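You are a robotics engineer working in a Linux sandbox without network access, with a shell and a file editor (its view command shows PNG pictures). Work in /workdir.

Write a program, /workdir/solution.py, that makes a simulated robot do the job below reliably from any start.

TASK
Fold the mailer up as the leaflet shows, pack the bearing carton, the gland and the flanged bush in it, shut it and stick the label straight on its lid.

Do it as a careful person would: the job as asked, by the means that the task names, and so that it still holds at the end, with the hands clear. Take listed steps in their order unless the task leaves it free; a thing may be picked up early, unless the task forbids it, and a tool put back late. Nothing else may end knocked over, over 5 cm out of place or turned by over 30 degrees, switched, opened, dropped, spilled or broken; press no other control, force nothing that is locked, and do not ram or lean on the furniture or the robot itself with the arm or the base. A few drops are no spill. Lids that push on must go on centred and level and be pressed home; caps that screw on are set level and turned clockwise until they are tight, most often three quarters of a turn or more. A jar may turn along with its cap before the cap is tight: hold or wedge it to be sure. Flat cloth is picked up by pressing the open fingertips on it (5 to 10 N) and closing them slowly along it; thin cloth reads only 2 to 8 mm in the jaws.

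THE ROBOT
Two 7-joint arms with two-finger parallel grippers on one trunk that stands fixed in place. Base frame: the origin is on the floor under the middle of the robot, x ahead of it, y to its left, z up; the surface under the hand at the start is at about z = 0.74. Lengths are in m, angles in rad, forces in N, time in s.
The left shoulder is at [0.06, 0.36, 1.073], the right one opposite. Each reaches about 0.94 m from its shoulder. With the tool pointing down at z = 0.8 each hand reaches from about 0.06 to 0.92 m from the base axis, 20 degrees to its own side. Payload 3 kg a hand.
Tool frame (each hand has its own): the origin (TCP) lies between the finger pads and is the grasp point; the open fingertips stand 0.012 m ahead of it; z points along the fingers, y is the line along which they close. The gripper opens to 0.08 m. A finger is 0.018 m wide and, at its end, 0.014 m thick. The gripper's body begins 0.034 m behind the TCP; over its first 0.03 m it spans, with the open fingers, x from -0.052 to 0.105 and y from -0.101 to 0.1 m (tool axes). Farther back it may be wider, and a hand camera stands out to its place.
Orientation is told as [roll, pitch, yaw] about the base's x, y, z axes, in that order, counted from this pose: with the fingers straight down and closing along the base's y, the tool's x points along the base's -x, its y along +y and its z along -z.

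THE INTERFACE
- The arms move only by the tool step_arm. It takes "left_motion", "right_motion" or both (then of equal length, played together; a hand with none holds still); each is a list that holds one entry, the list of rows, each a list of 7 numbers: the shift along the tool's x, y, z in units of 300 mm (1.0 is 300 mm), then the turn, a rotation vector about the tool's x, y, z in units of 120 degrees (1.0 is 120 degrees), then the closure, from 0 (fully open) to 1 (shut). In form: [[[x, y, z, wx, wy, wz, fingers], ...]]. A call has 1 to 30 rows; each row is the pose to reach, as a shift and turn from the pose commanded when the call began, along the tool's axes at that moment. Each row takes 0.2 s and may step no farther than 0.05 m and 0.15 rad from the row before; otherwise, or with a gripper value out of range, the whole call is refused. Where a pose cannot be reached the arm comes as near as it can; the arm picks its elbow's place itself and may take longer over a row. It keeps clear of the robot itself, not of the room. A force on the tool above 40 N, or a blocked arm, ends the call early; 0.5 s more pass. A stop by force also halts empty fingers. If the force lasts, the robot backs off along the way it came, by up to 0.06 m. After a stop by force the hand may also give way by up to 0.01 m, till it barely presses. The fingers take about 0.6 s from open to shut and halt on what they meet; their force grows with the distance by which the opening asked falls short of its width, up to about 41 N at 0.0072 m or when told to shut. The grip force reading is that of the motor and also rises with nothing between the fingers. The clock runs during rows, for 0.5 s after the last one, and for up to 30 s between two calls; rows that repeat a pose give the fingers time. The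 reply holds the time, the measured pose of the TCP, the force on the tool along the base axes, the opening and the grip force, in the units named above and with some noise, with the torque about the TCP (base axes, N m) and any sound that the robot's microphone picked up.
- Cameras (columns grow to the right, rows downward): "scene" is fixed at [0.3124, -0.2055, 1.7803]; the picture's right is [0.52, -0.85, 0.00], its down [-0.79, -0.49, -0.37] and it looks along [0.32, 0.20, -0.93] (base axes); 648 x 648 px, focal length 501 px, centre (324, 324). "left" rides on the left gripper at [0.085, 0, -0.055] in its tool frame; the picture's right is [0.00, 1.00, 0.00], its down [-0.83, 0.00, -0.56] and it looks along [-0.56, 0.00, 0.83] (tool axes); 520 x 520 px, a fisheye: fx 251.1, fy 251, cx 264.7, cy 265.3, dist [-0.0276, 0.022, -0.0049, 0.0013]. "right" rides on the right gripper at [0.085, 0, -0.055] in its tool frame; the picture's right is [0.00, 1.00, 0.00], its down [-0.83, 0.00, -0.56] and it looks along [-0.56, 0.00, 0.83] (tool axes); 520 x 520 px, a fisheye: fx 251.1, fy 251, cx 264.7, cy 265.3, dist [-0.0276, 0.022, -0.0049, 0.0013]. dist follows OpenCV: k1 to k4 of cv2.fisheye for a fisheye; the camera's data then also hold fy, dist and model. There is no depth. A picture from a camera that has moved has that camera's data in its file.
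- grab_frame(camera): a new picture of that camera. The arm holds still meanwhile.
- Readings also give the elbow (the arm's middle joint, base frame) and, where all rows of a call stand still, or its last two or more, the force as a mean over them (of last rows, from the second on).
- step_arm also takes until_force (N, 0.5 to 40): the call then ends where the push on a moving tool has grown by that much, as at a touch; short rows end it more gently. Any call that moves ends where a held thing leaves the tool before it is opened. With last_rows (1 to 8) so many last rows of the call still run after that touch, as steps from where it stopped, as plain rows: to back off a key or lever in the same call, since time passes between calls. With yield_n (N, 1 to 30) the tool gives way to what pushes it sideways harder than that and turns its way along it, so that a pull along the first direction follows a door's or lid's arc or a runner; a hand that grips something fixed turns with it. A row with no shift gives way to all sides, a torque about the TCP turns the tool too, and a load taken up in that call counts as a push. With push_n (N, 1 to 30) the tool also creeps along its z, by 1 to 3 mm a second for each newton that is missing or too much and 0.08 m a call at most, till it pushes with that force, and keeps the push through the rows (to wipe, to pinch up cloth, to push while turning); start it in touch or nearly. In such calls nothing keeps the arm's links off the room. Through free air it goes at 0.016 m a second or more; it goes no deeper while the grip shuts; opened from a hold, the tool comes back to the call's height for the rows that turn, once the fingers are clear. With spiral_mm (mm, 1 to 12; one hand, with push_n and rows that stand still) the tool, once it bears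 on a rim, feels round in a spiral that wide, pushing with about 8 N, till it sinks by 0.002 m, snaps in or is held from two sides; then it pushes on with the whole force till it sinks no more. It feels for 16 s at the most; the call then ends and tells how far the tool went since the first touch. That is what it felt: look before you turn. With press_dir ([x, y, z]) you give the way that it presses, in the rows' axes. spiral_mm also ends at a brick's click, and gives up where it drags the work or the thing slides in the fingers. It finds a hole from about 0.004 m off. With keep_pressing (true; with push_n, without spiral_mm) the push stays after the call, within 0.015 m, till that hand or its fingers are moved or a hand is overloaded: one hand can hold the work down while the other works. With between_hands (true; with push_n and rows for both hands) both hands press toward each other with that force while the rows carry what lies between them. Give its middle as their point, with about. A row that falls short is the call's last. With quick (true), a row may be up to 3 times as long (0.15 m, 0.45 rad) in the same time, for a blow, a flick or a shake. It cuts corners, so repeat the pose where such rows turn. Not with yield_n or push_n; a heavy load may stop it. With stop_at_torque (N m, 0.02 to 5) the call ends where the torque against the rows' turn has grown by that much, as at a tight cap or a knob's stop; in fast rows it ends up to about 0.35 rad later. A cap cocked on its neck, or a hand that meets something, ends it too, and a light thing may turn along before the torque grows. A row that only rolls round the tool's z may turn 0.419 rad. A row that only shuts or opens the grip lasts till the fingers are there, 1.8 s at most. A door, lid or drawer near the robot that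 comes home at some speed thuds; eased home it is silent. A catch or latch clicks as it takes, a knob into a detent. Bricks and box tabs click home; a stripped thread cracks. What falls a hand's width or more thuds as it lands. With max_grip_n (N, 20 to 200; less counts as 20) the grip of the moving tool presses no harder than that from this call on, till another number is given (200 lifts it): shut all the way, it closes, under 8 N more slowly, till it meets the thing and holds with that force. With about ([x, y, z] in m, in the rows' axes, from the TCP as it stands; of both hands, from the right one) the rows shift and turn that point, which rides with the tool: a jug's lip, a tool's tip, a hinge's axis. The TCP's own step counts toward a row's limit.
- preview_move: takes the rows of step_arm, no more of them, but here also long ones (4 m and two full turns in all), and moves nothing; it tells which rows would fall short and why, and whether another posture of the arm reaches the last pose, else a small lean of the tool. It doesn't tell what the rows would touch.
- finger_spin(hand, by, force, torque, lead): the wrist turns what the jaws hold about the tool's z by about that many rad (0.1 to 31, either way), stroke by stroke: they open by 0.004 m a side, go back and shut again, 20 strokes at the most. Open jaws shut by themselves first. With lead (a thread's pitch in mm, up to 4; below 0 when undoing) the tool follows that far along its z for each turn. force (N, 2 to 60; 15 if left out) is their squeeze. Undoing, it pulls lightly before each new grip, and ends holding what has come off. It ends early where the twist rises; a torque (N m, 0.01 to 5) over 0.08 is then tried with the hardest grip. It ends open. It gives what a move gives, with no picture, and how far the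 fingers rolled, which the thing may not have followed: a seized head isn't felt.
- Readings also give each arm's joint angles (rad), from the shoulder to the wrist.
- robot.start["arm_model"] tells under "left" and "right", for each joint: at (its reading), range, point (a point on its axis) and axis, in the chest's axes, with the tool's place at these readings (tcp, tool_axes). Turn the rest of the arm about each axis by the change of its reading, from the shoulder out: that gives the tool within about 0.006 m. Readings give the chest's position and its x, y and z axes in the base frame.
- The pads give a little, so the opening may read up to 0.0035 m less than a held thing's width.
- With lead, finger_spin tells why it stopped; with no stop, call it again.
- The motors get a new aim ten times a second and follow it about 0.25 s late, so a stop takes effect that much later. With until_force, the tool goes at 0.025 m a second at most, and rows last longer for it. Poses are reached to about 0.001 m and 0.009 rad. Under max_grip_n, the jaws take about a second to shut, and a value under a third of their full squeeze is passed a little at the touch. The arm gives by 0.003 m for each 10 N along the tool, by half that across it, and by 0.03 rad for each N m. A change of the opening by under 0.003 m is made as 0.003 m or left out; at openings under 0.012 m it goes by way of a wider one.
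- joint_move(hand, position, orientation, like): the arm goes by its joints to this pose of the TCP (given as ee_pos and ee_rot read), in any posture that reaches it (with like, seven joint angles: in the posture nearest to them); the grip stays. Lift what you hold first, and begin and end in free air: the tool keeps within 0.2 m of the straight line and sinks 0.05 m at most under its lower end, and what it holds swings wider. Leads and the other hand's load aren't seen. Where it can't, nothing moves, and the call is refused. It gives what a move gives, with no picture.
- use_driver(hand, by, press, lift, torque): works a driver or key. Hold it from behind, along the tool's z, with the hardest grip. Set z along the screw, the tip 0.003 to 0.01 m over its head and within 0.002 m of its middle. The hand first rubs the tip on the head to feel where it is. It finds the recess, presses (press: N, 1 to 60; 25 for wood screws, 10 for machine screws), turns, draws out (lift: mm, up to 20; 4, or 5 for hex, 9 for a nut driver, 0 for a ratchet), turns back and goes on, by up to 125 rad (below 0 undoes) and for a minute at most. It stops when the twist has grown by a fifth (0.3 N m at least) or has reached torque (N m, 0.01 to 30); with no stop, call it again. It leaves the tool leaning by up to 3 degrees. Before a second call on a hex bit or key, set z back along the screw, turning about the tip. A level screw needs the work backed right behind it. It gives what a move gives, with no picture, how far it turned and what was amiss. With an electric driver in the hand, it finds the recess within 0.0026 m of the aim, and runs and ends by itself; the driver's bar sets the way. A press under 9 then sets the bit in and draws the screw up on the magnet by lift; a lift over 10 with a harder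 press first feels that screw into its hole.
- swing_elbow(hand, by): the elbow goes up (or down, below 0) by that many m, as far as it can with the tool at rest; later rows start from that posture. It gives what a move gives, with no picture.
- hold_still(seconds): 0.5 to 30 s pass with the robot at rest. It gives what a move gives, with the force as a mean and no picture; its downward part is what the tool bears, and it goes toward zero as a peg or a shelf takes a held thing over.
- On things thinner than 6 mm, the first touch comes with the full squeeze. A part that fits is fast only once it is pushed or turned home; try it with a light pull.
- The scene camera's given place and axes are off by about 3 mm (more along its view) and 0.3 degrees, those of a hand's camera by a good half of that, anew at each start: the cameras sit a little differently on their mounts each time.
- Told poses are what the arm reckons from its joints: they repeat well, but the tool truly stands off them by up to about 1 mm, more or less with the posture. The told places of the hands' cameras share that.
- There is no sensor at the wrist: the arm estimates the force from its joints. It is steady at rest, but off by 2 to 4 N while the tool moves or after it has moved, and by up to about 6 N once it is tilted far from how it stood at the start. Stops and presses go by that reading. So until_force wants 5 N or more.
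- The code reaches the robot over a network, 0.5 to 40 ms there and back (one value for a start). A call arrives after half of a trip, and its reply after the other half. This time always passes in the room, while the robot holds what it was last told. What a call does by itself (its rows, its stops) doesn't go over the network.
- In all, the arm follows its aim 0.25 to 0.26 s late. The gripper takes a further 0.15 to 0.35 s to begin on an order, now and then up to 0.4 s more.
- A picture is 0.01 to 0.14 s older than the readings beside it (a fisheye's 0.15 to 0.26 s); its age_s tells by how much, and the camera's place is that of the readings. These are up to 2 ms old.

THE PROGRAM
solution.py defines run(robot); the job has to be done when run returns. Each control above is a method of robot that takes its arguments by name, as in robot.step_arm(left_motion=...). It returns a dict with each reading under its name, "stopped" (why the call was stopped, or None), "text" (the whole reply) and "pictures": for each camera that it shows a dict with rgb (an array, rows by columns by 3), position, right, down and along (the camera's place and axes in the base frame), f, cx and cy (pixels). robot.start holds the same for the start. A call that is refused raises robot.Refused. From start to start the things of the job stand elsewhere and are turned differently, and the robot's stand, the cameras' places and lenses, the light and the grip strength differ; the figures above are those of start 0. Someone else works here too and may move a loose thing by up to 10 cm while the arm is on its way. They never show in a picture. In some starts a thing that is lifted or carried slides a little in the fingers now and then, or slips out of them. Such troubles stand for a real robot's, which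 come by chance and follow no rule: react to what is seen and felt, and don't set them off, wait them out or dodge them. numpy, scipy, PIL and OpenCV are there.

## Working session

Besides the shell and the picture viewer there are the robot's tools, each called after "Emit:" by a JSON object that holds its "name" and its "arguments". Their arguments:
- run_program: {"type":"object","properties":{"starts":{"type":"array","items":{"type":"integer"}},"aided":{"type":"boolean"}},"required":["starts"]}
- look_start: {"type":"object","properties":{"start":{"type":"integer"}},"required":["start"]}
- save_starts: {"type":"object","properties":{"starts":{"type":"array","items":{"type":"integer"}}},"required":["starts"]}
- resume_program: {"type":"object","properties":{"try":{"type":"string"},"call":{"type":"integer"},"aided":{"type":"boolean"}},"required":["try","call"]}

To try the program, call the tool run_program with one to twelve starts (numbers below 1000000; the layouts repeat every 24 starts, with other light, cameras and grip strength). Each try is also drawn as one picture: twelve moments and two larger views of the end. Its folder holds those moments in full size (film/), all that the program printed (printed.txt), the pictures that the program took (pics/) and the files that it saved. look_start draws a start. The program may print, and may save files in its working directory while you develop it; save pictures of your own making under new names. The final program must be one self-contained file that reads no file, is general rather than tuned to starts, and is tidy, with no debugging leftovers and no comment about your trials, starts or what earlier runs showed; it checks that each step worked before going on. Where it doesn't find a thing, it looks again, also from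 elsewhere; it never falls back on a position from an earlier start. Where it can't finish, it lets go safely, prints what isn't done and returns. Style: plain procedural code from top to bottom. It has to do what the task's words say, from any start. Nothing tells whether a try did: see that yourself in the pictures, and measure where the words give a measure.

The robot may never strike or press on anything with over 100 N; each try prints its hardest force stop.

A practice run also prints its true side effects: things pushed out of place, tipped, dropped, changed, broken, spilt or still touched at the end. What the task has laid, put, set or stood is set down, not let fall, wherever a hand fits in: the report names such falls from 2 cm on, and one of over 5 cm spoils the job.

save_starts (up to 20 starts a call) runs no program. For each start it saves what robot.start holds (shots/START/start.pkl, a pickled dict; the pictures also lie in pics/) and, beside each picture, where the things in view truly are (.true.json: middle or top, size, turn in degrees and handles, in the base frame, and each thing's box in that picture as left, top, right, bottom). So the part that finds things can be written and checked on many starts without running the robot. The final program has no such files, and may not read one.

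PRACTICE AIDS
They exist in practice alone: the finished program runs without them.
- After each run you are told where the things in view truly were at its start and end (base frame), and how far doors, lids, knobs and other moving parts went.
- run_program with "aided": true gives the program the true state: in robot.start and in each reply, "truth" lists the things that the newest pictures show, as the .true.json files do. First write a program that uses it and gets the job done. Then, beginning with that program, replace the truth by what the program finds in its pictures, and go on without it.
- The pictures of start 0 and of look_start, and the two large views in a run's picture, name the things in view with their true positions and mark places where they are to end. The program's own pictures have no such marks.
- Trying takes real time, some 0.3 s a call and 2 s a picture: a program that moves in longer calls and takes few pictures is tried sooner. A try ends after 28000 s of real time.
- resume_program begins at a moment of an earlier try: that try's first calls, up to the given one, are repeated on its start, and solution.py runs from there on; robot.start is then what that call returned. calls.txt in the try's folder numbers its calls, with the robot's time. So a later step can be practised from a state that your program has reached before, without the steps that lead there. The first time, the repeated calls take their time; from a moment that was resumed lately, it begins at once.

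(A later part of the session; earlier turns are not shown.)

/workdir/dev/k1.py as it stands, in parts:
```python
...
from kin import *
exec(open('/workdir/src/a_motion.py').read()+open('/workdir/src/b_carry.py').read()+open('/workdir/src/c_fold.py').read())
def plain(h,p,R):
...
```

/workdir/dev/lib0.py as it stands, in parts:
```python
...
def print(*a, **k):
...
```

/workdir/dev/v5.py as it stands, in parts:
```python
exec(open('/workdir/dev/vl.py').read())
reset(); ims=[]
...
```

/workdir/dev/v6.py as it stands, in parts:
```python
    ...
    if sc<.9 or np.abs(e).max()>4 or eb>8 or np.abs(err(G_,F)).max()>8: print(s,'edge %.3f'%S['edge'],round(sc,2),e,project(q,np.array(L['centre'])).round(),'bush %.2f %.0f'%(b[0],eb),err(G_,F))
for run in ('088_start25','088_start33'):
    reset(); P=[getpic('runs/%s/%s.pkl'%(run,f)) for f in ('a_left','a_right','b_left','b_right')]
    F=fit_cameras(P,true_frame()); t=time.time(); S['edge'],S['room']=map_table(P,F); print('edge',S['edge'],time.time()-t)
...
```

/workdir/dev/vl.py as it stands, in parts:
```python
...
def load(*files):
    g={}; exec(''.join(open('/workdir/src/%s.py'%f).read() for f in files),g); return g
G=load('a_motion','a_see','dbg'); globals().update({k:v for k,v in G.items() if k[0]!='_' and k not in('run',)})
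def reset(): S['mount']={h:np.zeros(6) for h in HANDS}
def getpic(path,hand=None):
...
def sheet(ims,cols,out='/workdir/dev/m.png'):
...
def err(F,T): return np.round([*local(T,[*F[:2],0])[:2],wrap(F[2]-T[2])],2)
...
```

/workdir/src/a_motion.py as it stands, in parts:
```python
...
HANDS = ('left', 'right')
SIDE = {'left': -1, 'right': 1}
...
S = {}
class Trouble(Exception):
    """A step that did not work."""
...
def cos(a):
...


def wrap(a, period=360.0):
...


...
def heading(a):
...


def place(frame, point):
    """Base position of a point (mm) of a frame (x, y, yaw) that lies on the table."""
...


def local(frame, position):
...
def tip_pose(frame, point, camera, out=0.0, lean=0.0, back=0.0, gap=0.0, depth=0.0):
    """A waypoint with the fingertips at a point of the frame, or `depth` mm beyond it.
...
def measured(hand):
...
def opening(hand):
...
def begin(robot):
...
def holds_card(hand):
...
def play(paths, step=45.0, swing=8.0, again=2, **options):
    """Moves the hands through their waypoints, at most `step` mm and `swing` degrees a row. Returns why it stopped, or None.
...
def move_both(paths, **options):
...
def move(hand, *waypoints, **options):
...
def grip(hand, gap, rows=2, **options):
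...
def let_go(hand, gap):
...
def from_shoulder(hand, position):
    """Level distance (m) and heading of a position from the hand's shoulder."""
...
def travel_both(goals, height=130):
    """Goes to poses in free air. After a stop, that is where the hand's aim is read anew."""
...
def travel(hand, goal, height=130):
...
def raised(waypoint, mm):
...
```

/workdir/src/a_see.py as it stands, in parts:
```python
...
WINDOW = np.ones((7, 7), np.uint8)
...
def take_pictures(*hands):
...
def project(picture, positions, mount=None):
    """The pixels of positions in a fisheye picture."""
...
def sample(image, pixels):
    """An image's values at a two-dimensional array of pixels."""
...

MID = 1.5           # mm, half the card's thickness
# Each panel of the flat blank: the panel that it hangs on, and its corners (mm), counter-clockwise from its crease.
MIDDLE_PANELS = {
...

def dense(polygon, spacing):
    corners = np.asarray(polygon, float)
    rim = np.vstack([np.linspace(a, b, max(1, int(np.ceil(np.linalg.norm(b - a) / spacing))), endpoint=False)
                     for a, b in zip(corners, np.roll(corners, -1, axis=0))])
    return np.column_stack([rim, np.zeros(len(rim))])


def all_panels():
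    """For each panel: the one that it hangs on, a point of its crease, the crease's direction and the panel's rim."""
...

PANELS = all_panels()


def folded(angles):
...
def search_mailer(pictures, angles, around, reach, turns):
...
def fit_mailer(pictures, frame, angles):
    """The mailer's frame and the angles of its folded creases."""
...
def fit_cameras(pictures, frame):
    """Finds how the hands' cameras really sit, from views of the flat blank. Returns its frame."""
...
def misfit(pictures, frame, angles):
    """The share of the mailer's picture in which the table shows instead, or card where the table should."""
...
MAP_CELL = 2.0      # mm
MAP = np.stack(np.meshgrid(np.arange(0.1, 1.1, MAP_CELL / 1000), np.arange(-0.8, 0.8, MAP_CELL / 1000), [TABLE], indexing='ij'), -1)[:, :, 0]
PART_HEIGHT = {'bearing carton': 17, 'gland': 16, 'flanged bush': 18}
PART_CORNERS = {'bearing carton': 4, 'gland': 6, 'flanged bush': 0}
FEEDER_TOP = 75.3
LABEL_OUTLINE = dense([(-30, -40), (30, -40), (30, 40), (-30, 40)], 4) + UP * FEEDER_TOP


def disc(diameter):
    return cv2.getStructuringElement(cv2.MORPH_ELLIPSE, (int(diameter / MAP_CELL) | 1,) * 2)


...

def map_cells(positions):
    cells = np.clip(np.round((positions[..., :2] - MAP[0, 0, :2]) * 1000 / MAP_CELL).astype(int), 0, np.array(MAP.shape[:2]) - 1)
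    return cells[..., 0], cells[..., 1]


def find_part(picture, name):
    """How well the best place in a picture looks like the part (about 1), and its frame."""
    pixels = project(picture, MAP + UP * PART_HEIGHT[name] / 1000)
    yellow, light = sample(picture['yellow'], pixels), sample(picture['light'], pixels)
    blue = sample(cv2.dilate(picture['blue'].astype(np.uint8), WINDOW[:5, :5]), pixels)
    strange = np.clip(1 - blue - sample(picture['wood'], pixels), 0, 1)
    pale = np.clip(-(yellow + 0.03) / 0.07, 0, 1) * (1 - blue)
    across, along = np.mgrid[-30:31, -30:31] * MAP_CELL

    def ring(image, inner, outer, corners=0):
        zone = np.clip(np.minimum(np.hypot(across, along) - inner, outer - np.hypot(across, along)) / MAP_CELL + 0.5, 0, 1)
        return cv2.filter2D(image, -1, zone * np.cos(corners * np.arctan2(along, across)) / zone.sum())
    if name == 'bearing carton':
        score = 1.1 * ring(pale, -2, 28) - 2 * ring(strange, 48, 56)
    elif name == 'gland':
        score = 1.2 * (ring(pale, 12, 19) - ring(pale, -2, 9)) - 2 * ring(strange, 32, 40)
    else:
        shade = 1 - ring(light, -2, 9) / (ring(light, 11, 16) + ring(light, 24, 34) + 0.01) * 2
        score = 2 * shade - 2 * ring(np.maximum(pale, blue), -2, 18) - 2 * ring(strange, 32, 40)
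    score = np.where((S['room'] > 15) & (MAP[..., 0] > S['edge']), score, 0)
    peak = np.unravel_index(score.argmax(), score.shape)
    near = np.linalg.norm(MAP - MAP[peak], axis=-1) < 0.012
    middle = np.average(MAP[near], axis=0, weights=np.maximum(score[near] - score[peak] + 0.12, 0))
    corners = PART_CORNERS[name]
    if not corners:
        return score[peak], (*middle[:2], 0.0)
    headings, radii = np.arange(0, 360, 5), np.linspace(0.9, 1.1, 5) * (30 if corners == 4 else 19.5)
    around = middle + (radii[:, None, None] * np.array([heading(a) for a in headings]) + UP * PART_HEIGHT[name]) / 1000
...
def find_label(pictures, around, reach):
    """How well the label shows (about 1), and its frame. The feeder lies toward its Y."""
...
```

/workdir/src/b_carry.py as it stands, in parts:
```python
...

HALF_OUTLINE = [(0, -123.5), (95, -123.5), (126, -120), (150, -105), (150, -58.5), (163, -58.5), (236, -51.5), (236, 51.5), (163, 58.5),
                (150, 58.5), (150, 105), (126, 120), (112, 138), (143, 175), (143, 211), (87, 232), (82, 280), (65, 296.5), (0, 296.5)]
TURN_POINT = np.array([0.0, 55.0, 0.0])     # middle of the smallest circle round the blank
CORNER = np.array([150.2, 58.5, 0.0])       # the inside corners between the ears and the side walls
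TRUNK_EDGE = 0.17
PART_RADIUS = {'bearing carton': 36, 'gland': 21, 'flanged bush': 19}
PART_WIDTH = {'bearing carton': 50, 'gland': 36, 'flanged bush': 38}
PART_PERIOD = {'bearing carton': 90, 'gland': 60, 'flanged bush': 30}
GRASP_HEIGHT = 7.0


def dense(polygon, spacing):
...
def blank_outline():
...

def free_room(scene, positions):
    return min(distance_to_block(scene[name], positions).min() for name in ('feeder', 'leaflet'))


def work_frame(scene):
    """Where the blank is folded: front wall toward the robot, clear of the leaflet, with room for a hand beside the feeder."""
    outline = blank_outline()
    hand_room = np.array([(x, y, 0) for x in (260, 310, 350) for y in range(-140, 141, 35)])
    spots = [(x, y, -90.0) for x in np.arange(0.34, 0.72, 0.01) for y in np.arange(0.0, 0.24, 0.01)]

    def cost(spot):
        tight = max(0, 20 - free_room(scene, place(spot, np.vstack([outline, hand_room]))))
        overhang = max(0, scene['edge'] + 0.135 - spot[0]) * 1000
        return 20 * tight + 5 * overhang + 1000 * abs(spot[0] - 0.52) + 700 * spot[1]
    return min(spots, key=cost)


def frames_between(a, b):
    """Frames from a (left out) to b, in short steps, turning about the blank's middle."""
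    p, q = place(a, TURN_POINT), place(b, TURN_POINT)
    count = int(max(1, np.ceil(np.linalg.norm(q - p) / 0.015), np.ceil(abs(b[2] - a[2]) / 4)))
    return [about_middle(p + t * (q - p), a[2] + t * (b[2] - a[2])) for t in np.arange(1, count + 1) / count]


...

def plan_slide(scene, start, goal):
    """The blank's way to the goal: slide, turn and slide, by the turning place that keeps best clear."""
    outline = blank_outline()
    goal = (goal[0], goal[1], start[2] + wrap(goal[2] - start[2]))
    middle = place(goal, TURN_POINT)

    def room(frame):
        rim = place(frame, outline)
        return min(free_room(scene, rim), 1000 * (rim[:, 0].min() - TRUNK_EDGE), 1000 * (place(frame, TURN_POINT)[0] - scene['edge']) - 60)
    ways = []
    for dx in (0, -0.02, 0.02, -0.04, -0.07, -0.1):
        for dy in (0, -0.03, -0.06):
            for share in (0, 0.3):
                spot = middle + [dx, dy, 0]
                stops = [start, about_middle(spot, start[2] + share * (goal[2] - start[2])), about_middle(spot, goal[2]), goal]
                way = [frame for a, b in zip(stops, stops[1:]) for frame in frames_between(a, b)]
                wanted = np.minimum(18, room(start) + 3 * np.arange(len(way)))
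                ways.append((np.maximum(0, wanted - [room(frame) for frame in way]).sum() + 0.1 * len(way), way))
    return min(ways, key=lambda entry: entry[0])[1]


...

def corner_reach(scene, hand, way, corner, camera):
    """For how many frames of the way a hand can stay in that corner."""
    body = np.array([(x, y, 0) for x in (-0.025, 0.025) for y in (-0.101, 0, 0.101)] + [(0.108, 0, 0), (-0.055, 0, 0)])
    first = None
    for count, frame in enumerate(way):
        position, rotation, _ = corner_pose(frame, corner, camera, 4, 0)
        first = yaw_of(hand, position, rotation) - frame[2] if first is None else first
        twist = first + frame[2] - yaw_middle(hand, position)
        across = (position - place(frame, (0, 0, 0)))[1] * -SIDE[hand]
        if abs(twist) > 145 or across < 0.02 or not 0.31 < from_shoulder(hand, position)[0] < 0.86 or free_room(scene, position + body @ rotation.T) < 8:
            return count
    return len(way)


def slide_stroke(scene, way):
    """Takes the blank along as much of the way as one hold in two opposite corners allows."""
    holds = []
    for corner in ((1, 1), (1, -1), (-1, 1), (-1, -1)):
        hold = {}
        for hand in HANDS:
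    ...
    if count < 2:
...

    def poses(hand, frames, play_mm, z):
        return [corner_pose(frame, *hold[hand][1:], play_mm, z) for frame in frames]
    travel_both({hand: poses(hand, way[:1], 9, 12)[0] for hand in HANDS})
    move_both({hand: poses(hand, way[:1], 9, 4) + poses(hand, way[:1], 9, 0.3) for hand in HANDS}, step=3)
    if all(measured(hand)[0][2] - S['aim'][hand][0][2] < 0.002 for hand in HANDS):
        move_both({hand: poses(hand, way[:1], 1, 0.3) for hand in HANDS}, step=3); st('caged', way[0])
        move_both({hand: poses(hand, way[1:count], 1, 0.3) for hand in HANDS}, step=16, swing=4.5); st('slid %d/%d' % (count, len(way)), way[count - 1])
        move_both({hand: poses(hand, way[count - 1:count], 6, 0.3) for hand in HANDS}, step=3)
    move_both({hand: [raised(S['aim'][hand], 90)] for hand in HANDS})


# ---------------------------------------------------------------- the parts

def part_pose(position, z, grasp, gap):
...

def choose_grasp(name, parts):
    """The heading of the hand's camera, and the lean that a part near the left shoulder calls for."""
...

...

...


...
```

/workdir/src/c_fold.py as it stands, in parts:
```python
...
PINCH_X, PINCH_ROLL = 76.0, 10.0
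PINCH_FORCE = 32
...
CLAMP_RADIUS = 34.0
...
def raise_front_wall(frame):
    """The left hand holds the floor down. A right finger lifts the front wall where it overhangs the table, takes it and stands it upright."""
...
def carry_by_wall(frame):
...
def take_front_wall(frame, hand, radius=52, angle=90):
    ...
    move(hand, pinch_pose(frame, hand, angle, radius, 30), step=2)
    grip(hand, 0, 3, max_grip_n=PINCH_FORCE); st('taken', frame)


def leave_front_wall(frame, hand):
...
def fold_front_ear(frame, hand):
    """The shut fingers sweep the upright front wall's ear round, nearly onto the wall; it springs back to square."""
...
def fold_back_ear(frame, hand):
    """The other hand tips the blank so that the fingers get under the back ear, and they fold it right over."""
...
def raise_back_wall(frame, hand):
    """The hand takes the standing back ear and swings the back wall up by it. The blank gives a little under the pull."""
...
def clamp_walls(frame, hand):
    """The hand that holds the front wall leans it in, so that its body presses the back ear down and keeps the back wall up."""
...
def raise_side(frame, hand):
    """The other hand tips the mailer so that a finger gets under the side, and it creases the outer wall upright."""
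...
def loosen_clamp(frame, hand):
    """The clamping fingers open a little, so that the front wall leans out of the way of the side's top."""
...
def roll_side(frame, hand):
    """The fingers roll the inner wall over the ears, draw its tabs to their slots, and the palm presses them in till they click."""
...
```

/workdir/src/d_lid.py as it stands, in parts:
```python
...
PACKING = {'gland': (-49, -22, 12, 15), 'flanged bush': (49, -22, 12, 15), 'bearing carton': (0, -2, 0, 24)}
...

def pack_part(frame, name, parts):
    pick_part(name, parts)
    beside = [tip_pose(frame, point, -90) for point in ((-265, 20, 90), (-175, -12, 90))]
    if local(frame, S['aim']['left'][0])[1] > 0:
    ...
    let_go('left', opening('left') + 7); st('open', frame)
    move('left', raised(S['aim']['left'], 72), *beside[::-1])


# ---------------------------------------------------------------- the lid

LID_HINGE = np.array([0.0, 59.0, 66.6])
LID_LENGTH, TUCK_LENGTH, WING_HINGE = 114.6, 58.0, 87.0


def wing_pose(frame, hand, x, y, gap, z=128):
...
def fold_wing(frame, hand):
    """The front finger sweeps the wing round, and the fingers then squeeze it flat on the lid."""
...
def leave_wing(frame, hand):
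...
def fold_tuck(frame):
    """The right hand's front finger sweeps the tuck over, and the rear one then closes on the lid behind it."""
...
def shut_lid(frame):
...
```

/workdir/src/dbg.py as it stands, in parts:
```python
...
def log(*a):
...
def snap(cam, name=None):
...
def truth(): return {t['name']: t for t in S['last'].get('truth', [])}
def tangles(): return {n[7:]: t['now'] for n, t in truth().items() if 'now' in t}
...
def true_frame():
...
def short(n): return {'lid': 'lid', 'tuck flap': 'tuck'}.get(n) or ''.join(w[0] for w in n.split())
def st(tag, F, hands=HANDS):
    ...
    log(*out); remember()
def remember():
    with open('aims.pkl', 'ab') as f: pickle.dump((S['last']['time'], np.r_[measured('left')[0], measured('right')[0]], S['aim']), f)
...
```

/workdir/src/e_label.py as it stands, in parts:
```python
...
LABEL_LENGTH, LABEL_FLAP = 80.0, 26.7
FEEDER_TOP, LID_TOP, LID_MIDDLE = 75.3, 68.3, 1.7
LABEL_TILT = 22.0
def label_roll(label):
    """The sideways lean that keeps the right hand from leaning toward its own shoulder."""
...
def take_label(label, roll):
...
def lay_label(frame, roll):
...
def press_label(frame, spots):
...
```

View /workdir/dev/m.png

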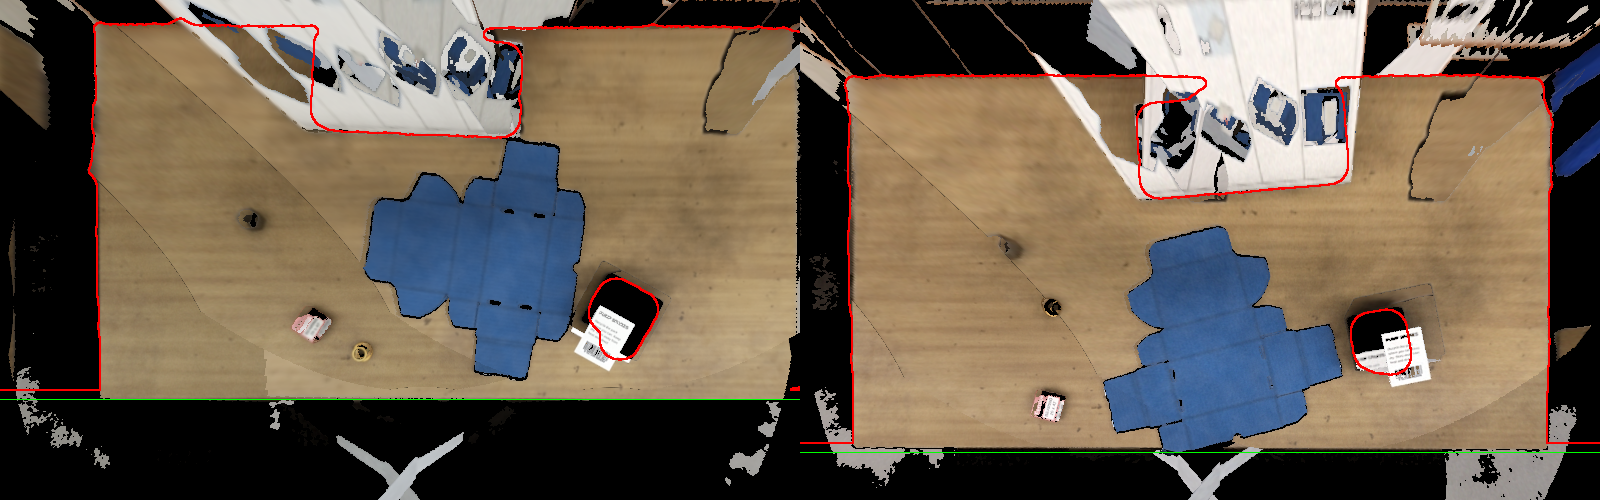

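```bash
cd /workdir; cp -r src bak/src_0740; python3 - <<'E'
s=open('src/a_see.py').read()
a=s.index('def disc(diameter)'); b=s.index('def find_part')
s=s[:a]+'''def map_cells(positions):
    cells = np.clip(np.round((positions[..., :2] - MAP[0, 0, :2]) * 1000 / MAP_CELL).astype(int), 0, np.array(MAP.shape[:2]) - 1)
    return cells[..., 0], cells[..., 1]


def paint(image, positions, value):
    cv2.fillConvexPoly(image, cv2.convexHull(np.column_stack(map_cells(positions)[::-1]).astype(np.int32)), value)


def map_table(pictures, frame, label):
    """The table's front edge, and for each cell of the map how far (mm) it lies from the feeder, the leaflet and the table's other rims."""
    seen = np.uint8(sum(sample(picture['wood'], project(picture, MAP)) for picture in pictures) > 0.5)
    front = int(np.median(cv2.erode(seen, WINDOW)[:, np.abs(MAP[0, :, 1]) < 0.5].argmax(axis=0))) - 2
    paint(seen, place(frame, OUTLINE), 1)
    pieces = cv2.connectedComponents(cv2.morphologyEx(seen, cv2.MORPH_OPEN, WINDOW))[1]
    _, holes, sizes, _ = cv2.connectedComponentsWithStats(np.uint8(pieces != pieces[map_cells(place(frame, (0, 0, 0)))]))
    free = np.uint8((holes == 0) | (sizes[holes, cv2.CC_STAT_AREA] * MAP_CELL ** 2 < 7000))
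    free[:front + 12] = 1
    paint(free, place(label, FEEDER_OUTLINE), 0)
    return MAP[front, 0, 0], MAP_CELL * (cv2.distanceTransform(free, cv2.DIST_L2, 5) - cv2.distanceTransform(1 - free, cv2.DIST_L2, 5))


def free_room(positions):
    return S['room'][map_cells(positions)].min()


'''+s[b:]
s=s.replace("PART_HEIGHT = {'bearing carton': 17, 'gland': 16, 'flanged bush': 18}","PART_HEIGHT = {'bearing carton': 10, 'gland': 13, 'flanged bush': 18}     # mm, of what marks a part in a picture")
s=s.replace("LABEL_OUTLINE = dense","FEEDER_OUTLINE = dense([(-60, -17), (-30, -42), (30, -42), (60, -17), (60, 101), (-60, 101)], 200)\nLABEL_OUTLINE = dense")
s=s.replace("PANELS = all_panels()\n","PANELS = all_panels()\nOUTLINE = np.vstack([rim for *_, rim in PANELS.values()])[::4]\n")
s+='''

# ---------------------------------------------------------------- looking

BASE = (0.0, 0.0, 0.0)
GOOD_FIT = 0.02


def look_pose(frame, hand, shift=(0, 0, 0)):
    """The hand high beside the mailer, with its camera over the front wall."""
    return tip_pose(frame, np.add((SIDE[hand] * 180, -10, 220), shift), -90, gap=80)


def square_to_robot(frame):
    return max(0.44, frame[0]), frame[1], -90.0


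def apart(a, b):
    """By how many mm two frames differ, at 150 mm from their middle."""
    return 1000 * np.hypot(a[0] - b[0], a[1] - b[1]) + 150 * abs(np.radians(wrap(a[2] - b[2])))


def see_mailer(hands, folds=None):
    """Finds the mailer, with these creases newly folded, from where the hands are or else from elsewhere. Returns its frame."""
    angles = {**S['angles'], **(folds or {})}
    for shift in (None, (0, 0, 40), (0, 30, 80)):
        if shift:
            travel_both({hand: look_pose(square_to_robot(S['frame']), hand, shift) for hand in hands}, 260)
        pictures = take_pictures(*hands)
        frame, fitted = fit_mailer(pictures, S['frame'], angles)
        if misfit(pictures, frame, fitted) > GOOD_FIT:
            frame, fitted = fit_mailer(pictures, search_mailer(pictures, angles, S['frame'], 0.14, 40), angles)
        pass; frame, fitted, ok = vet(pictures, frame, fitted, angles)
        if misfit(pictures, frame, fitted) < GOOD_FIT or ok:
            S.update(frame=frame, angles=fitted)
            return frame
    raise Trouble('the mailer does not look as it should')


def look(hand, folds=None):
    travel(hand, look_pose(S['frame'], hand), 200)
    return see_mailer([hand], folds)


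def see_part(name, pictures=()):
    """Finds a part in the pictures at hand, or else looks for it from high over the table. Returns its frame."""
    for spot in (None, (470, 330, 280), (600, 330, 280), (470, 160, 300)):
        if spot:
            travel('left', tip_pose(BASE, spot, 180, gap=80), 290)
            pictures = take_pictures('left')
        score, frame = max([find_part(picture, name) for picture in pictures] + [(0, BASE)]); vet_part(pictures, name, score, frame)
        if score > 0.6:
            S['parts'][name] = frame
            return frame
    raise Trouble('the %s was not found' % name)


def see_label(pictures, around, reach):
    for spot in (None, (520, -400, 290), (680, -400, 290)):
        if spot:
            travel('right', tip_pose(BASE, spot, 180, gap=80), 290)
            pictures, around, reach = take_pictures('right'), FEEDER_SIDE, 0.24
        score, frame = find_label(pictures, around, reach); vet_label(pictures, score, frame)
        if score > 0.8:
            S['label'] = frame
            return frame
    raise Trouble('the label was not found')


def survey():
    """Looks the table over from both sides and from above the blank."""
    for _ in range(3):
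        S.update(mount={hand: np.zeros(6) for hand in HANDS}, angles={}, parts={})
        travel_both({hand: tip_pose(BASE, (490, -SIDE[hand] * 380, 320), -90 * SIDE[hand], 90 * SIDE[hand], 12, gap=80) for hand in HANDS}, 330)
        pictures = take_pictures(*HANDS)
        frame = search_mailer(pictures, {}, (0.5, -0.05, 0), 0.24, 180)
        travel_both({hand: look_pose(square_to_robot(frame), hand) for hand in HANDS}, 230)
        pictures += take_pictures(*HANDS)
        S['frame'] = fit_cameras(pictures, search_mailer(pictures, {}, frame, 0.05, 180)); vet(pictures, S['frame'], {}, {})
        if max(misfit(pictures[:2], S['frame'], {}), misfit(pictures[2:], S['frame'], {})) < GOOD_FIT:
            break
    else:
        raise Trouble('the flat mailer was not found')
    S['edge'], S['room'] = map_table(pictures, S['frame'], see_label(pictures[1::2], FEEDER_SIDE, 0.24))
    for name in PART_HEIGHT:
        see_part(name, pictures[::2])
'''
s=s.replace("FEEDER_TOP = 75.3\n","FEEDER_TOP = 75.3\nFEEDER_SIDE = (0.57, -0.42, -90.0)      # the middle of the table's right half\n")
open('src/a_see.py','w').write(s)

s=open('src/b_carry.py').read()
a=s.index('HALF_OUTLINE'); b=s.index('TURN_POINT =')
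s=s[:a]+s[b:]
a=s.index('def dense'); b=s.index('def frames_between')
s=s[:a]+'''def edge_frame(y):
    """Where the front wall stands out over the table's edge, as far as the robot's stand leaves room for a finger."""
    return S['edge'] + 0.1235 - np.clip(S['edge'] - TRUNK_EDGE - 0.02, 0.007, 0.018), y, -90.0


def work_frame():
    """Where the blank is folded: front wall toward the robot, clear of the leaflet, with room for a hand beside the feeder."""
    hand_room = [(x, y, 0) for x in (260, 310, 360) for y in range(-140, 141, 35)]

    def cost(spot):
        room = min(free_room(place(spot, np.vstack([OUTLINE, hand_room]))), free_room(place(edge_frame(spot[1]), OUTLINE)))
        return 20 * max(0, 16 - room) + 5000 * max(0, S['edge'] + 0.115 - spot[0]) + 1000 * abs(spot[0] - 0.48) + 700 * spot[1]
    return min([(x, y, -90.0) for x in np.arange(0.34, 0.64, 0.005) for y in np.arange(0.09, 0.24, 0.01)], key=cost)


'''+s[b:]
s=s.replace("def plan_slide(scene, start, goal):","def plan_slide(start, goal):").replace("    outline = blank_outline()\n","")
s=s.replace("rim = place(frame, outline)","rim = place(frame, OUTLINE)").replace("free_room(scene, ","free_room(").replace("scene['edge']","S['edge']")
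s=s.replace("def corner_reach(scene, hand","def corner_reach(hand").replace("corner_reach(scene, hand","corner_reach(hand").replace("def slide_stroke(scene, way)","def slide_stroke(way)")
s=s.replace('''    travel_both({hand: poses(hand, way[:1], 9, 12)[0] for hand in HANDS})
    move_both({hand: poses(hand, way[:1], 9, 4) + poses(hand, way[:1], 9, 0.3) for hand in HANDS}, step=3)
''','''    travel_both({hand: poses(hand, way[:1], 9, 110)[0] for hand in HANDS})
    if apart(see_mailer(HANDS), way[0]) > 6:
        return
    travel_both({hand: poses(hand, way[:1], 9, 10)[0] for hand in HANDS}, 20)
    move_both({hand: poses(hand, way[:1], 9, 0.3) for hand in HANDS}, step=3)
''')
s=s.replace('''        move_both({hand: poses(hand, way[count - 1:count], 6, 0.3) for hand in HANDS}, step=3)
    move_both({hand: [raised(S['aim'][hand], 90)] for hand in HANDS})
''','''        move_both({hand: poses(hand, way[count - 1:count], 6, 0.3) for hand in HANDS}, step=3)
        S['frame'] = way[count - 1]
    move_both({hand: [raised(S['aim'][hand], 130)] for hand in HANDS})
    see_mailer(HANDS)
''')
s=s.replace("way = [frame for a, b in zip(stops, stops[1:]) for frame in frames_between(a, b)]","way = [start] + [frame for a, b in zip(stops, stops[1:]) for frame in frames_between(a, b)]")
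s=s.replace("    body = np.array([(x, y, 0) for x in (-0.025, 0.025) for y in (-0.101, 0, 0.101)] + [(0.108, 0, 0), (-0.055, 0, 0)])\n","").replace("position + body @ rotation.T","position + HAND_BODY @ rotation.T")
s=s.replace("GRASP_HEIGHT = 7.0\n","GRASP_HEIGHT = 7.0\nHAND_BODY = np.array([(x, y, -0.04) for x in (-0.025, 0.025) for y in (-0.101, 0, 0.101)] + [(0.108, 0, -0.06), (-0.055, 0, -0.06)])\n")
a=s.index('def choose_grasp')
s=s[:a]+'''def choose_grasp(name):
    """The heading of the hand's camera, and the lean that a part near the left shoulder calls for."""
    part = S['parts'][name]
    reach, azimuth = from_shoulder('left', part)

    def lean(camera):
        return max(0, 0.335 - reach) / 0.0036 / max(0.1, cos(camera - azimuth - 180))

    def cost(camera):
        fingers = [part[:2] + heading(camera + side)[:2] * 0.048 for side in (90, -90)]
        near = min([1000 * np.linalg.norm(finger - other[:2]) - PART_RADIUS[key]
                    for finger in fingers for key, other in S['parts'].items() if key != name] + [16])
        position, rotation, _ = part_pose(part, 0, (camera, 0), 0)
        return abs(wrap(camera - azimuth - 180)) / 20 + max(0, lean(camera) - 30) - near - min(10, free_room(position + HAND_BODY @ rotation.T)) / 2
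    camera = min((part[2] + turns for turns in range(0, 360, PART_PERIOD[name])), key=cost)
    return camera, min(38, lean(camera))


def holds_part(name):
    return 20 < opening('left') < PART_WIDTH[name] + 8


def pick_part(name):
    """Takes a part from the table with the left hand, after a last look at it. Returns the grasp."""
    for _ in range(6):
        part, grasp = S['parts'][name], choose_grasp(name)
        travel('left', part_pose(part, 65, grasp, 80), 100)
        seen = see_part(name, take_pictures('left'))
        twist = wrap(seen[2] - part[2], PART_PERIOD[name])
        if np.hypot(seen[0] - part[0], seen[1] - part[1]) > 0.012 or abs(twist) > 12:
            continue
        grasp = (grasp[0] + twist, grasp[1])
        travel('left', part_pose(seen, 26, grasp, 80), 30)
        if not play({'left': [part_pose(seen, GRASP_HEIGHT, grasp, 80)]}, step=4):
            grip('left', 0, 3, max_grip_n=20); st('gripped ' + name, S['frame'], ['left'])
            if holds_part(name):
                return grasp
            let_go('left', 80)
        move('left', raised(S['aim']['left'], 55))
    raise Trouble('the %s could not be taken' % name)


def parking_spot(way, name):
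    """None if the part is out of the blank's way and in easy reach, else the nearest free spot that is."""
    cage = [(x, y, 0) for x in (-180, 180) for y in (-90, 90)]
    hand_room = [(x, y, 0) for x in (-260, -300, -340) for y in (-25, 15)] + [(-215, 85, 0), (-260, 85, 0)]
    swept = np.vstack([place(frame, np.vstack([OUTLINE, cage])) for frame in way] + [place(way[-1], hand_room)])[:, :2]

    def clear(spot, margin):
        return (spot[1] > way[-1][1] + 0.22 and from_shoulder('left', spot)[0] > 0.22 + margin / 500
                and 1000 * np.linalg.norm(swept - spot, axis=1).min() > PART_RADIUS[name] + margin)
    here = np.array(S['parts'][name][:2])
    if clear(here, 20):
        return None
    spots = [np.array([x, y]) for x in np.arange(S['edge'] + 0.06, 0.82, 0.02) for y in np.arange(0.3, 0.64, 0.02)]
    spots = [spot for spot in spots if free_room(spot) > 50 and free_room(spot + (0.06, 0)) > 50 and from_shoulder('left', spot)[0] < 0.76
             and all(np.linalg.norm(spot - other[:2]) > 0.085 for key, other in S['parts'].items() if key != name) and clear(spot, 34)]
    if not spots:
        raise Trouble('no free spot for the %s' % name)
    return min(spots, key=lambda spot: np.linalg.norm(spot - here))


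def park_part(name, spot):
    before = pick_part(name)
    S['parts'][name] = (*spot, 0.0)
    reach, azimuth = from_shoulder('left', spot)
    grasp = (azimuth + 180, before[1])
    travel('left', part_pose(spot, GRASP_HEIGHT + 10, grasp, 0), 42)
    if holds_part(name):
        play({'left': [part_pose(spot, GRASP_HEIGHT + 0.3, grasp, 0)]}, step=2.5); st('parked ' + name, S['frame'], ['left'])
    let_go('left', 80)
    move('left', raised(S['aim']['left'], 60))
    see_part(name, take_pictures('left'))


def bring_to_edge():
    """Puts aside the parts that lie in the way, and slides the blank till its front wall overhangs the table's edge."""
    S['work'] = work_frame()
    goal = edge_frame(S['work'][1]); log('edge %.3f' % S['edge'], 'work', np.round(S['work'], 3), 'from', np.round(S['frame'], 3))
    for _ in range(14):
        way = plan_slide(S['frame'], goal)
        for name in PART_HEIGHT:
            spot = parking_spot(way + frames_between(way[-1], (*S['work'][:2], way[-1][2])), name)
            if spot is not None:
                travel('right', look_pose(square_to_robot(goal), 'right', (120, 0, 0)))
                park_part(name, spot)
                break
        else:
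            miss = local(goal, place(S['frame'], (PINCH_X, -123.5, 0))) - (PINCH_X, -123.5, 0)
            if abs(miss[0]) < 10 and abs(miss[1]) < 3.5 and abs(wrap(S['frame'][2] - goal[2])) < 3:
                return
            slide_stroke(way)
    raise Trouble('the mailer did not come to the edge')
'''
open('src/b_carry.py','w').write(s)

s=open('src/c_fold.py').read()
s=s.replace("MID = 1.5           # mm, half the card's thickness\n","")
s+='''

def check(condition, trouble):
    if not condition:
        raise Trouble(trouble)


def fold_ears(hand):
    fold_front_ear(look(hand), hand)
    fold_back_ear(S['frame'], hand)
    look(hand, {hand + ' front ear': 92, hand + ' back ear': 92})


def fold_side(hand):
    raise_side(S['frame'], hand)
    if hand == 'left':
        loosen_clamp(S['frame'], 'right')
    roll_side(look(hand, {hand + ' outer wall': 42, hand + ' wall top': 2, hand + ' inner wall': 2}), hand)
    look(hand, {hand + ' outer wall': 90, hand + ' wall top': 90, hand + ' inner wall': 90})


def erect():
    """Folds the blank up to an open box. One hand holds the front wall all the time."""
    raise_front_wall(S['frame'])
    check(holds_card('right'), 'the front wall was not caught')
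    carry_by_wall(S['work'])
    S['frame'] = S['work']
    take_front_wall(look('left', {'front wall': 90}), 'left')
    leave_front_wall(S['frame'], 'right')
    fold_ears('right')
    take_front_wall(S['frame'], 'right', CLAMP_RADIUS)
    leave_front_wall(S['frame'], 'left')
    fold_ears('left')
    raise_back_wall(S['frame'], 'left')
    clamp_walls(S['frame'], 'right')
    look('left', {'front wall': 94, 'back wall': 87})
    fold_side('left')
    take_front_wall(S['frame'], 'left', 45, 87.5)
    leave_front_wall(S['frame'], 'right')
    look('right', {'front wall': 88})
    fold_side('right')
    leave_front_wall(S['frame'], 'left')
'''
s=s.replace("grip(hand, 0, 3, max_grip_n=PINCH_FORCE); st('taken', frame)","grip(hand, 0, 3, max_grip_n=PINCH_FORCE); st('taken', frame)\n    check(holds_card(hand), 'the front wall is not in the fingers')")
open('src/c_fold.py','w').write(s)

s=open('src/d_lid.py').read()
s=s.replace("def pack_part(frame, name, parts):\n    pick_part(name, parts)\n","def pack_part(frame, name):\n    pick_part(name)\n")
s=s.replace('''    move('left', raised(S['aim']['left'], 72), *beside[::-1])
''','''    move('left', raised(S['aim']['left'], 72), *beside[::-1])
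    del S['parts'][name]


def pack():
    travel('right', look_pose(S['frame'], 'right', (60, 0, 0)), 200)
    for name in PACKING:
        pack_part(see_mailer(['right']), name); where()
''')
s+='''

def shut():
    """Folds the wings and the tuck, each while the other hand holds the box, and shuts the lid."""
    frame = see_mailer(['right'])
    take_front_wall(frame, 'left', 50, 88.5)
    fold_wing(frame, 'right')
    leave_front_wall(frame, 'left')
    fold_wing(frame, 'left')
    leave_wing(frame, 'right')
    fold_tuck(frame)
    leave_wing(frame, 'left')
    shut_lid(frame)
    travel_both({hand: look_pose(frame, hand) for hand in HANDS}, 200)
    see_mailer(HANDS, {'lid': 90, 'tuck': 90, 'left wing': 95, 'right wing': 95}); where()
'''
open('src/d_lid.py','w').write(s)

s=open('src/e_label.py').read()
s=s.replace("FEEDER_TOP, LID_TOP, LID_MIDDLE = 75.3, 68.3, 1.7","LID_TOP, LID_MIDDLE = 68.3, 1.7")
import re
s=re.sub(r"; lab\([^\n]*","",s)
s+='''

def stick_label():
    travel('right', tip_pose(square_to_robot(S['frame']), (0, 50, 190), -90, gap=80), 200)
    frame = see_mailer(['right'])
    label = S['label']
    travel('right', tip_pose((max(0.4, label[0] + 0.03), label[1], 0), (0, 0, FEEDER_TOP + 110), 180, gap=80), 200)
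    label = see_label(take_pictures('right'), label, 0.03)
    roll = label_roll(label)
    take_label(label, roll); lab('taken', label)
    lay_label(frame, roll); lab('laid', frame)
    travel('right', tip_pose(frame, (0, 0, LID_TOP + 25), -90), 110)
    press_label(frame, [(y, gap) for gap in (0, 26) for y in (0, 27, -27)])
    travel('right', tip_pose(frame, (0, 50, 190), -90, gap=80), 200)
    see_mailer(['right']); lab('pressed', frame)


# ---------------------------------------------------------------- the job

def run(robot):
    begin(robot)
    steps = [('finding the things', survey), ('sliding the mailer to the edge', bring_to_edge), ('folding the mailer', erect),
             ('packing the parts', pack), ('shutting the lid', shut), ('sticking the label', stick_label)]; steps = resumed(steps)
    try:
        while steps:
            steps[0][1]()
            del steps[0]; stage(steps)
    except (Trouble, robot.Refused) as trouble:
        print('Stopped, as %s. Not done: %s.' % (trouble, ', '.join(name for name, _ in steps))); failed(trouble)
'''
open('src/e_label.py','w').write(s)

s=open('src/dbg.py').read()
a=s.index('def remember'); b=s.index('def hz')
s=s[:a]+'''KEEP=('aim','mount','angles','parts','frame','edge','label','work','todo')
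def remember():
    with open('aims.pkl', 'ab') as f: pickle.dump((S['last']['time'], np.r_[measured('left')[0], measured('right')[0]], {k:S[k] for k in KEEP if k in S}), f)
def recall():
    import glob,os
    now = np.r_[measured('left')[0], measured('right')[0]]
    for path in sorted(glob.glob('/workdir/runs/*/aims.pkl'))[::-1]:
        f = open(path, 'rb'); best=None
        while True:
            try: t, p, aim = pickle.load(f)
            except EOFError: break
            if abs(t - S['last']['time']) < 0.35 and np.abs(p - now).max() < 0.001: best=aim
        if best:
            S.update(best); S['room']=np.load(os.path.dirname(path)+'/room.npy').astype(np.float32); np.save('room.npy',S['room'].astype(np.float16)); return
    log('NO AIM FOUND')
def stage(steps):
    S['todo']=len(steps); np.save('room.npy',S['room'].astype(np.float16)); st('== STAGE done, %d left'%len(steps),S['frame'],[])
    if len(steps)<=STOP_AT: del steps[:]
STOP_AT=0; FIRST=None
def resumed(steps):
    if S['last']['time'] < 1: return steps
    recall(); steps=steps[len(steps)-S['todo']:]
    if FIRST: steps[0]=('first',FIRST)
    return steps
def failed(e):
    log('TROUBLE', e); st('trouble',S.get('frame',BASE)); snap('scene', 'trouble')
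COUNT=[0]
def keep(pictures,tag,extra=None):
    COUNT[0]+=1; raw=[{k:v for k,v in p.items() if k in ('rgb','position','right','down','along','f','fy','cx','cy','dist','hand','age_s')} for p in pictures]
    pickle.dump((raw,S['last'],{k:S[k] for k in KEEP if k in S},extra),open('v%02d_%s.pkl'%(COUNT[0],tag),'wb')); return 'v%02d'%COUNT[0]
def mine(n): return n.replace(' flap','').replace('lid wing','wing')
def true_angles():
    A={mine(n):a for n,a in tangles().items()}; return A
def vet(pictures,frame,fitted,guess):
    n=keep(pictures,'mailer',guess); G=true_frame(); m=misfit(pictures,frame,fitted)
    if not G: log(n,'fit %.3f'%m,np.round(frame,4),' '.join('%s=%.0f'%(short(k),a) for k,a in fitted.items())); return frame,fitted,False
    A=true_angles(); e=[*local(G,[*frame[:2],0])[:2],wrap(frame[2]-G[2])]
    log(n,''.join(p['hand'][0] for p in pictures),'t%.1f'%S['last']['time'],'fit %.3f'%m,'err(%.1f %.1f %.1f)'%tuple(e),'moved %.1f'%apart(G,S.get('frame',G)),' '.join('%s=%.0f/%s'%(short(k),a,'%.0f'%A[k] if k in A else '?') for k,a in fitted.items() if k not in A or abs(A[k]-a)>3 or abs(a-guess[k])>4))
    if max(abs(e[0]),abs(e[1]),3*abs(e[2]))>4: log('   VISION OFF'); return (G[0],G[1],frame[2]-e[2]),{k:A.get(k,guess[k]) for k in guess},True
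    if m>GOOD_FIT: log('   MISFIT')
    return frame,fitted,True
def vet_part(pictures,name,score,frame):
    n=keep(pictures,'part',name); t=truth().get(name); k=PART_CORNERS[name]
    log(n,name,'%.2f'%score,np.round(frame,3),t and 'err(%.1f %.1f %.0f) tilt %d'%(*(np.array(frame[:2])-t['centre'][:2])*1000,wrap(frame[2]-t['yaw']-90,360/k) if k else 0,t['tilt']))
def vet_label(pictures,score,frame):
    n=keep(pictures,'label'); t=truth().get('label')
    log(n,'label %.2f'%score,np.round(frame,3),t and 'err(%.1f %.1f %.1f)'%(*local((*t['centre'][:2],t['yaw']),[*frame[:2],0])[:2],wrap(frame[2]-t['yaw'])))
def where():
    T=truth(); F=true_frame() or S['frame']; log('parts',[(n[0],*np.round(local(F,T[n]['centre'])).astype(int).tolist(),T[n].get('tilt')) for n in PART_WIDTH if n in T])
def lab(tag,F):
    snap('right','label_'+tag); t=truth().get('label'); G=true_frame() or F
    log('label',tag,'t%.1f'%S['last']['time'],'g%.1f'%opening('right'),t and (np.round(local(G,t['centre']),1).tolist(),round(float(wrap(t['yaw']-G[2])),1),t['tilt'],t['foot_top_z']),tangles().get('lid')); remember()
'''+s[b:]
s=s.replace("SHOW=()","SHOW=('none',)")
open('src/dbg.py','w').write(s)
E
cat > dev/b.sh <<'E'
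#!/bin/bash
cd /workdir; dev/mk.sh src/a_motion.py src/a_see.py src/b_carry.py src/c_fold.py src/d_lid.py src/e_label.py src/dbg.py "$@"
E
chmod +x dev/b.sh; dev/b.sh
sed -i "s/load('a_motion','a_see','dbg')/load('a_motion','a_see','b_carry','c_fold','d_lid','e_label','dbg')/" dev/vl.py
cat > dev/v7.py <<'E'
exec(open('/workdir/dev/vl.py').read())
ims=[]
for run in ('088_start25','088_start33'):
    reset(); P=[getpic('runs/%s/%s.pkl'%(run,f)) for f in ('a_left','a_right','b_left','b_right')]
    F=S['frame']=fit_cameras(P,true_frame()); sc,L=find_label(P[1::2],FEEDER_SIDE,.24); S['edge'],S['room']=map_table(P,F,L)
    S['parts']={n:max(find_part(p,n) for p in P[::2])[1] for n in PART_HEIGHT}
    t=time.time(); W=work_frame(); goal=edge_frame(W[1]); print(S['edge'],W,goal,time.time()-t)
    way=plan_slide(F,goal); print(len(way),time.time()-t)
    full=way+frames_between(way[-1],(*W[:2],way[-1][2]))
    im=np.zeros((*MAP.shape[:2],3),np.uint8); im[S['room']>0]=(150,120,80); im[MAP[...,0]<S['edge']]=90
    for k,f in enumerate(full): im[map_cells(place(f,OUTLINE))]=(60,60,255) if 0<k<len(full)-1 else (255,255,255)
    for n in PART_HEIGHT:
        sp=parking_spot(full,n); print(n,np.round(S['parts'][n],3),sp,choose_grasp(n),time.time()-t)
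        cv2.circle(im,tuple(int(v) for v in map_cells(np.array(S['parts'][n]))[::-1]),10,(255,0,0),2)
        if sp is not None: S['parts'][n]=(*sp,0); cv2.circle(im,tuple(int(v) for v in map_cells(sp)[::-1]),10,(0,255,0),2)
    ims.append(im[::-1,::-1])
sheet(ims,2)
E
python3 dev/v7.py
```

```text
0.30200000000000016 (np.float64(0.48000000000000015), np.float64(0.09), -90.0) (np.float64(0.40750000000000014), np.float64(0.09), -90.0) 0.0731205940246582
37 0.1663370132446289
bearing carton [ 0.449  0.17  54.891] [0.382 0.4  ] (np.float64(144.89062177968827), np.float64(0.0)) 0.2666926383972168
gland [  0.653   0.285 -20.218] [0.662 0.32 ] (np.float64(159.78237404021223), np.float64(0.0)) 0.3479275703430176
flanged bush [0.396 0.072 0.   ] [0.562 0.42 ] (150.0, np.float64(0.0)) 0.41919612884521484
0.1980000000000001 (np.float64(0.38500000000000006), np.float64(0.09), -90.0) (np.float64(0.31350000000000006), np.float64(0.09), -90.0) 0.06986141204833984
14 0.10760307312011719
bearing carton [ 0.288  0.3   74.992] [0.318 0.5  ] (np.float64(164.99243345538423), np.float64(27.671435875847195)) 0.1741485595703125
gland [  0.597   0.37  -18.052] None (np.float64(161.94791154645856), np.float64(0.0)) 0.17581605911254883
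flanged bush [0.484 0.294 0.   ] [0.498 0.4  ] (180.0, np.float64(0.0)) 0.2335216999053955
```

View /workdir/dev/m.png

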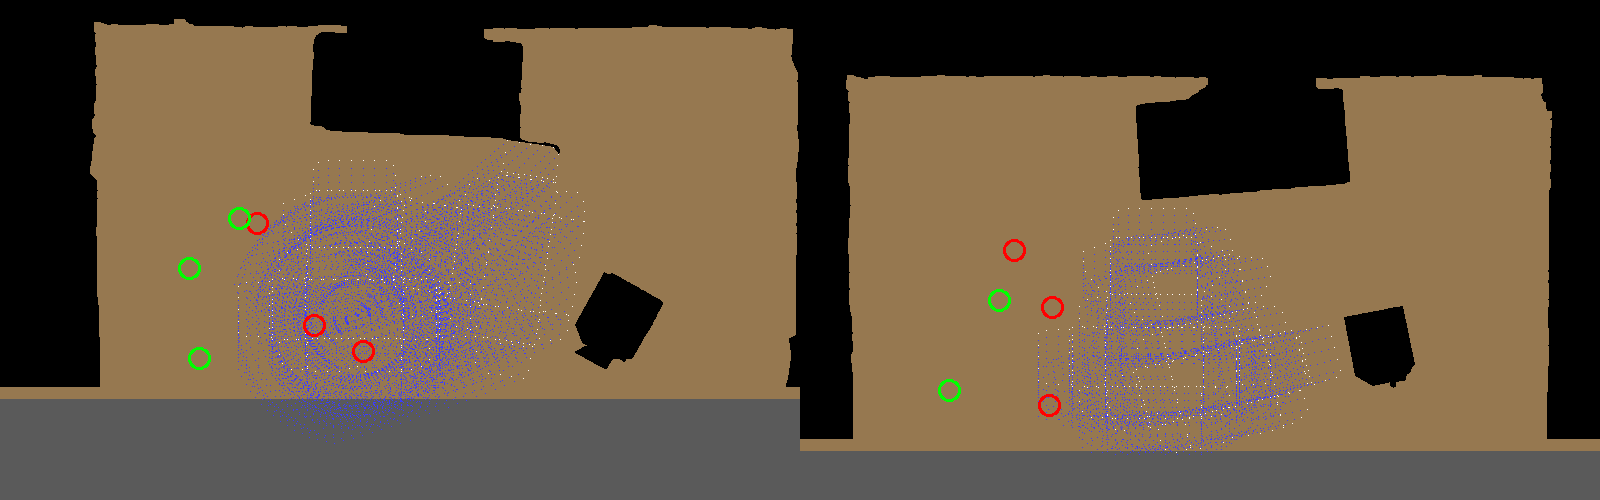

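```bash
cd /workdir; sed -i "s|from_shoulder('left', spot)\[0\] > 0.22 + margin / 500|from_shoulder('left', spot)[0] > 0.316 + margin / 1000|" src/b_carry.py; dev/b.sh
```

```text
(no output)
```

Emit:
{"name": "run_program", "arguments": {"starts": [25], "aided": true}}

```text
start 25: the program ran to its end; ended at 97 s after 61 calls; force stops 1, the hardest at 56 N; side effects: none; picture: runs/089_start25/film.png
truly, at the start (base frame, m): mailer middle [0.58, -0.236, 0.741], turned -8.0 degrees; bearing carton middle [0.45, 0.166, 0.748], turned -34.0 degrees; mailer inside top [0.58, -0.232, 0.743], turned -8.0 degrees; gland middle [0.652, 0.284, 0.748], turned 131.0 degrees; flanged bush middle [0.396, 0.071, 0.749], turned 149.0 degrees; label middle [0.435, -0.415, 0.815], turned -119.0 degrees; mailer front wall middle [0.567, -0.326, 0.741], turned to 0.0 degrees (shut 90.0, open 0.0); label feeder middle [0.473, -0.436, 0.777], turned -119.0 degrees; mailer right front ear middle [0.687, -0.342, 0.741], turned to -0.0 degrees (shut 90.0, open 0.0); mailer left front ear middle [0.447, -0.308, 0.741], turned to -0.0 degrees (shut 90.0, open 0.0); mailer tuck flap middle [0.617, 0.029, 0.741], turned to -0.0 degrees (shut 90.0, open 0.0); mailer right outer wall middle [0.709, -0.254, 0.741], turned to -0.0 degrees (shut 90.0, open 0.0); mailer left outer wall middle [0.45, -0.218, 0.741], turned to -0.0 degrees (shut 90.0, open 0.0); mailer back wall middle [0.592, -0.145, 0.741], turned to -0.0 degrees (shut 90.0, open 0.0); mailer right wall top middle [0.745, -0.259, 0.741], turned to 0.0 degrees (shut 90.0, open 0.0); mailer left wall top middle [0.414, -0.212, 0.741], turned to 0.0 degrees (shut 90.0, open 0.0)
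truly, at the end (base frame, m): mailer middle [0.418, 0.061, 0.742], turned -56.0 degrees; bearing carton middle [0.583, 0.419, 0.748], turned 6.0 degrees; mailer inside top [0.421, 0.063, 0.743], turned -56.0 degrees; gland middle [0.664, 0.32, 0.748], turned 146.0 degrees; label middle [0.435, -0.415, 0.815], turned -119.0 degrees; mailer left back ear middle [0.425, 0.212, 0.742], turned to 0.6 degrees (shut 90.0, open 0.0); mailer right front ear middle [0.41, -0.09, 0.742], turned to 0.1 degrees (shut 90.0, open 0.0); mailer right wall top middle [0.51, -0.078, 0.742], turned to 0.1 degrees (shut 90.0, open 0.0); mailer left wall top middle [0.325, 0.2, 0.742], turned to 0.2 degrees (shut 90.0, open 0.0); mailer left outer wall middle [0.345, 0.17, 0.742], turned to -0.0 degrees (shut 90.0, open 0.0); mailer right outer wall middle [0.491, -0.048, 0.742], turned to -0.0 degrees (shut 90.0, open 0.0); mailer right inner wall middle [0.53, -0.107, 0.742], turned to 0.0 degrees (shut 90.0, open 0.0); mailer left inner wall middle [0.306, 0.229, 0.742], turned to 0.0 degrees (shut 90.0, open 0.0); mailer left lid wing middle [0.507, 0.254, 0.742], turned to 0.1 degrees (shut 90.0, open 0.0); mailer back wall middle [0.494, 0.112, 0.742], turned to -0.0 degrees (shut 90.0, open 0.0); mailer front wall middle [0.342, 0.01, 0.742], turned to 0.0 degrees (shut 90.0, open 0.0)
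truly, parts that move: mailer front wall turns from 90 (shut) to 0 (open) degrees: 0 at the start, 0 to 0 on the way, 0 at the end; mailer right front ear turns from 90 (shut) to 0 (open) degrees: -0 at the start, -0 to 0.1 on the way, 0.1 at the end; mailer left front ear turns from 90 (shut) to 0 (open) degrees: -0 at the start, -0 to -0 on the way, -0 at the end; mailer tuck flap turns from 90 (shut) to 0 (open) degrees: -0 at the start, -0 to -0 on the way, -0 at the end; mailer right outer wall turns from 90 (shut) to 0 (open) degrees: -0 at the start, -0 to -0 on the way, -0 at the end; mailer left outer wall turns from 90 (shut) to 0 (open) degrees: -0 at the start, -0 to -0 on the way, -0 at the end; mailer back wall turns from 90 (shut) to 0 (open) degrees: -0 at the start, -0 to -0 on the way, -0 at the end; mailer right wall top turns from 90 (shut) to 0 (open) degrees: 0 at the start, 0 to 0.1 on the way, 0.1 at the end
Stopped, as a move was stopped: stopped in row 18 (left hand): the force on the tool passed its limit at 56 N (the readings are from after the stop); the commanded pose is now the measured one. Not done: sliding the mailer to the edge, folding the mailer, packing the parts, shutting the lid, sticking the label.
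```

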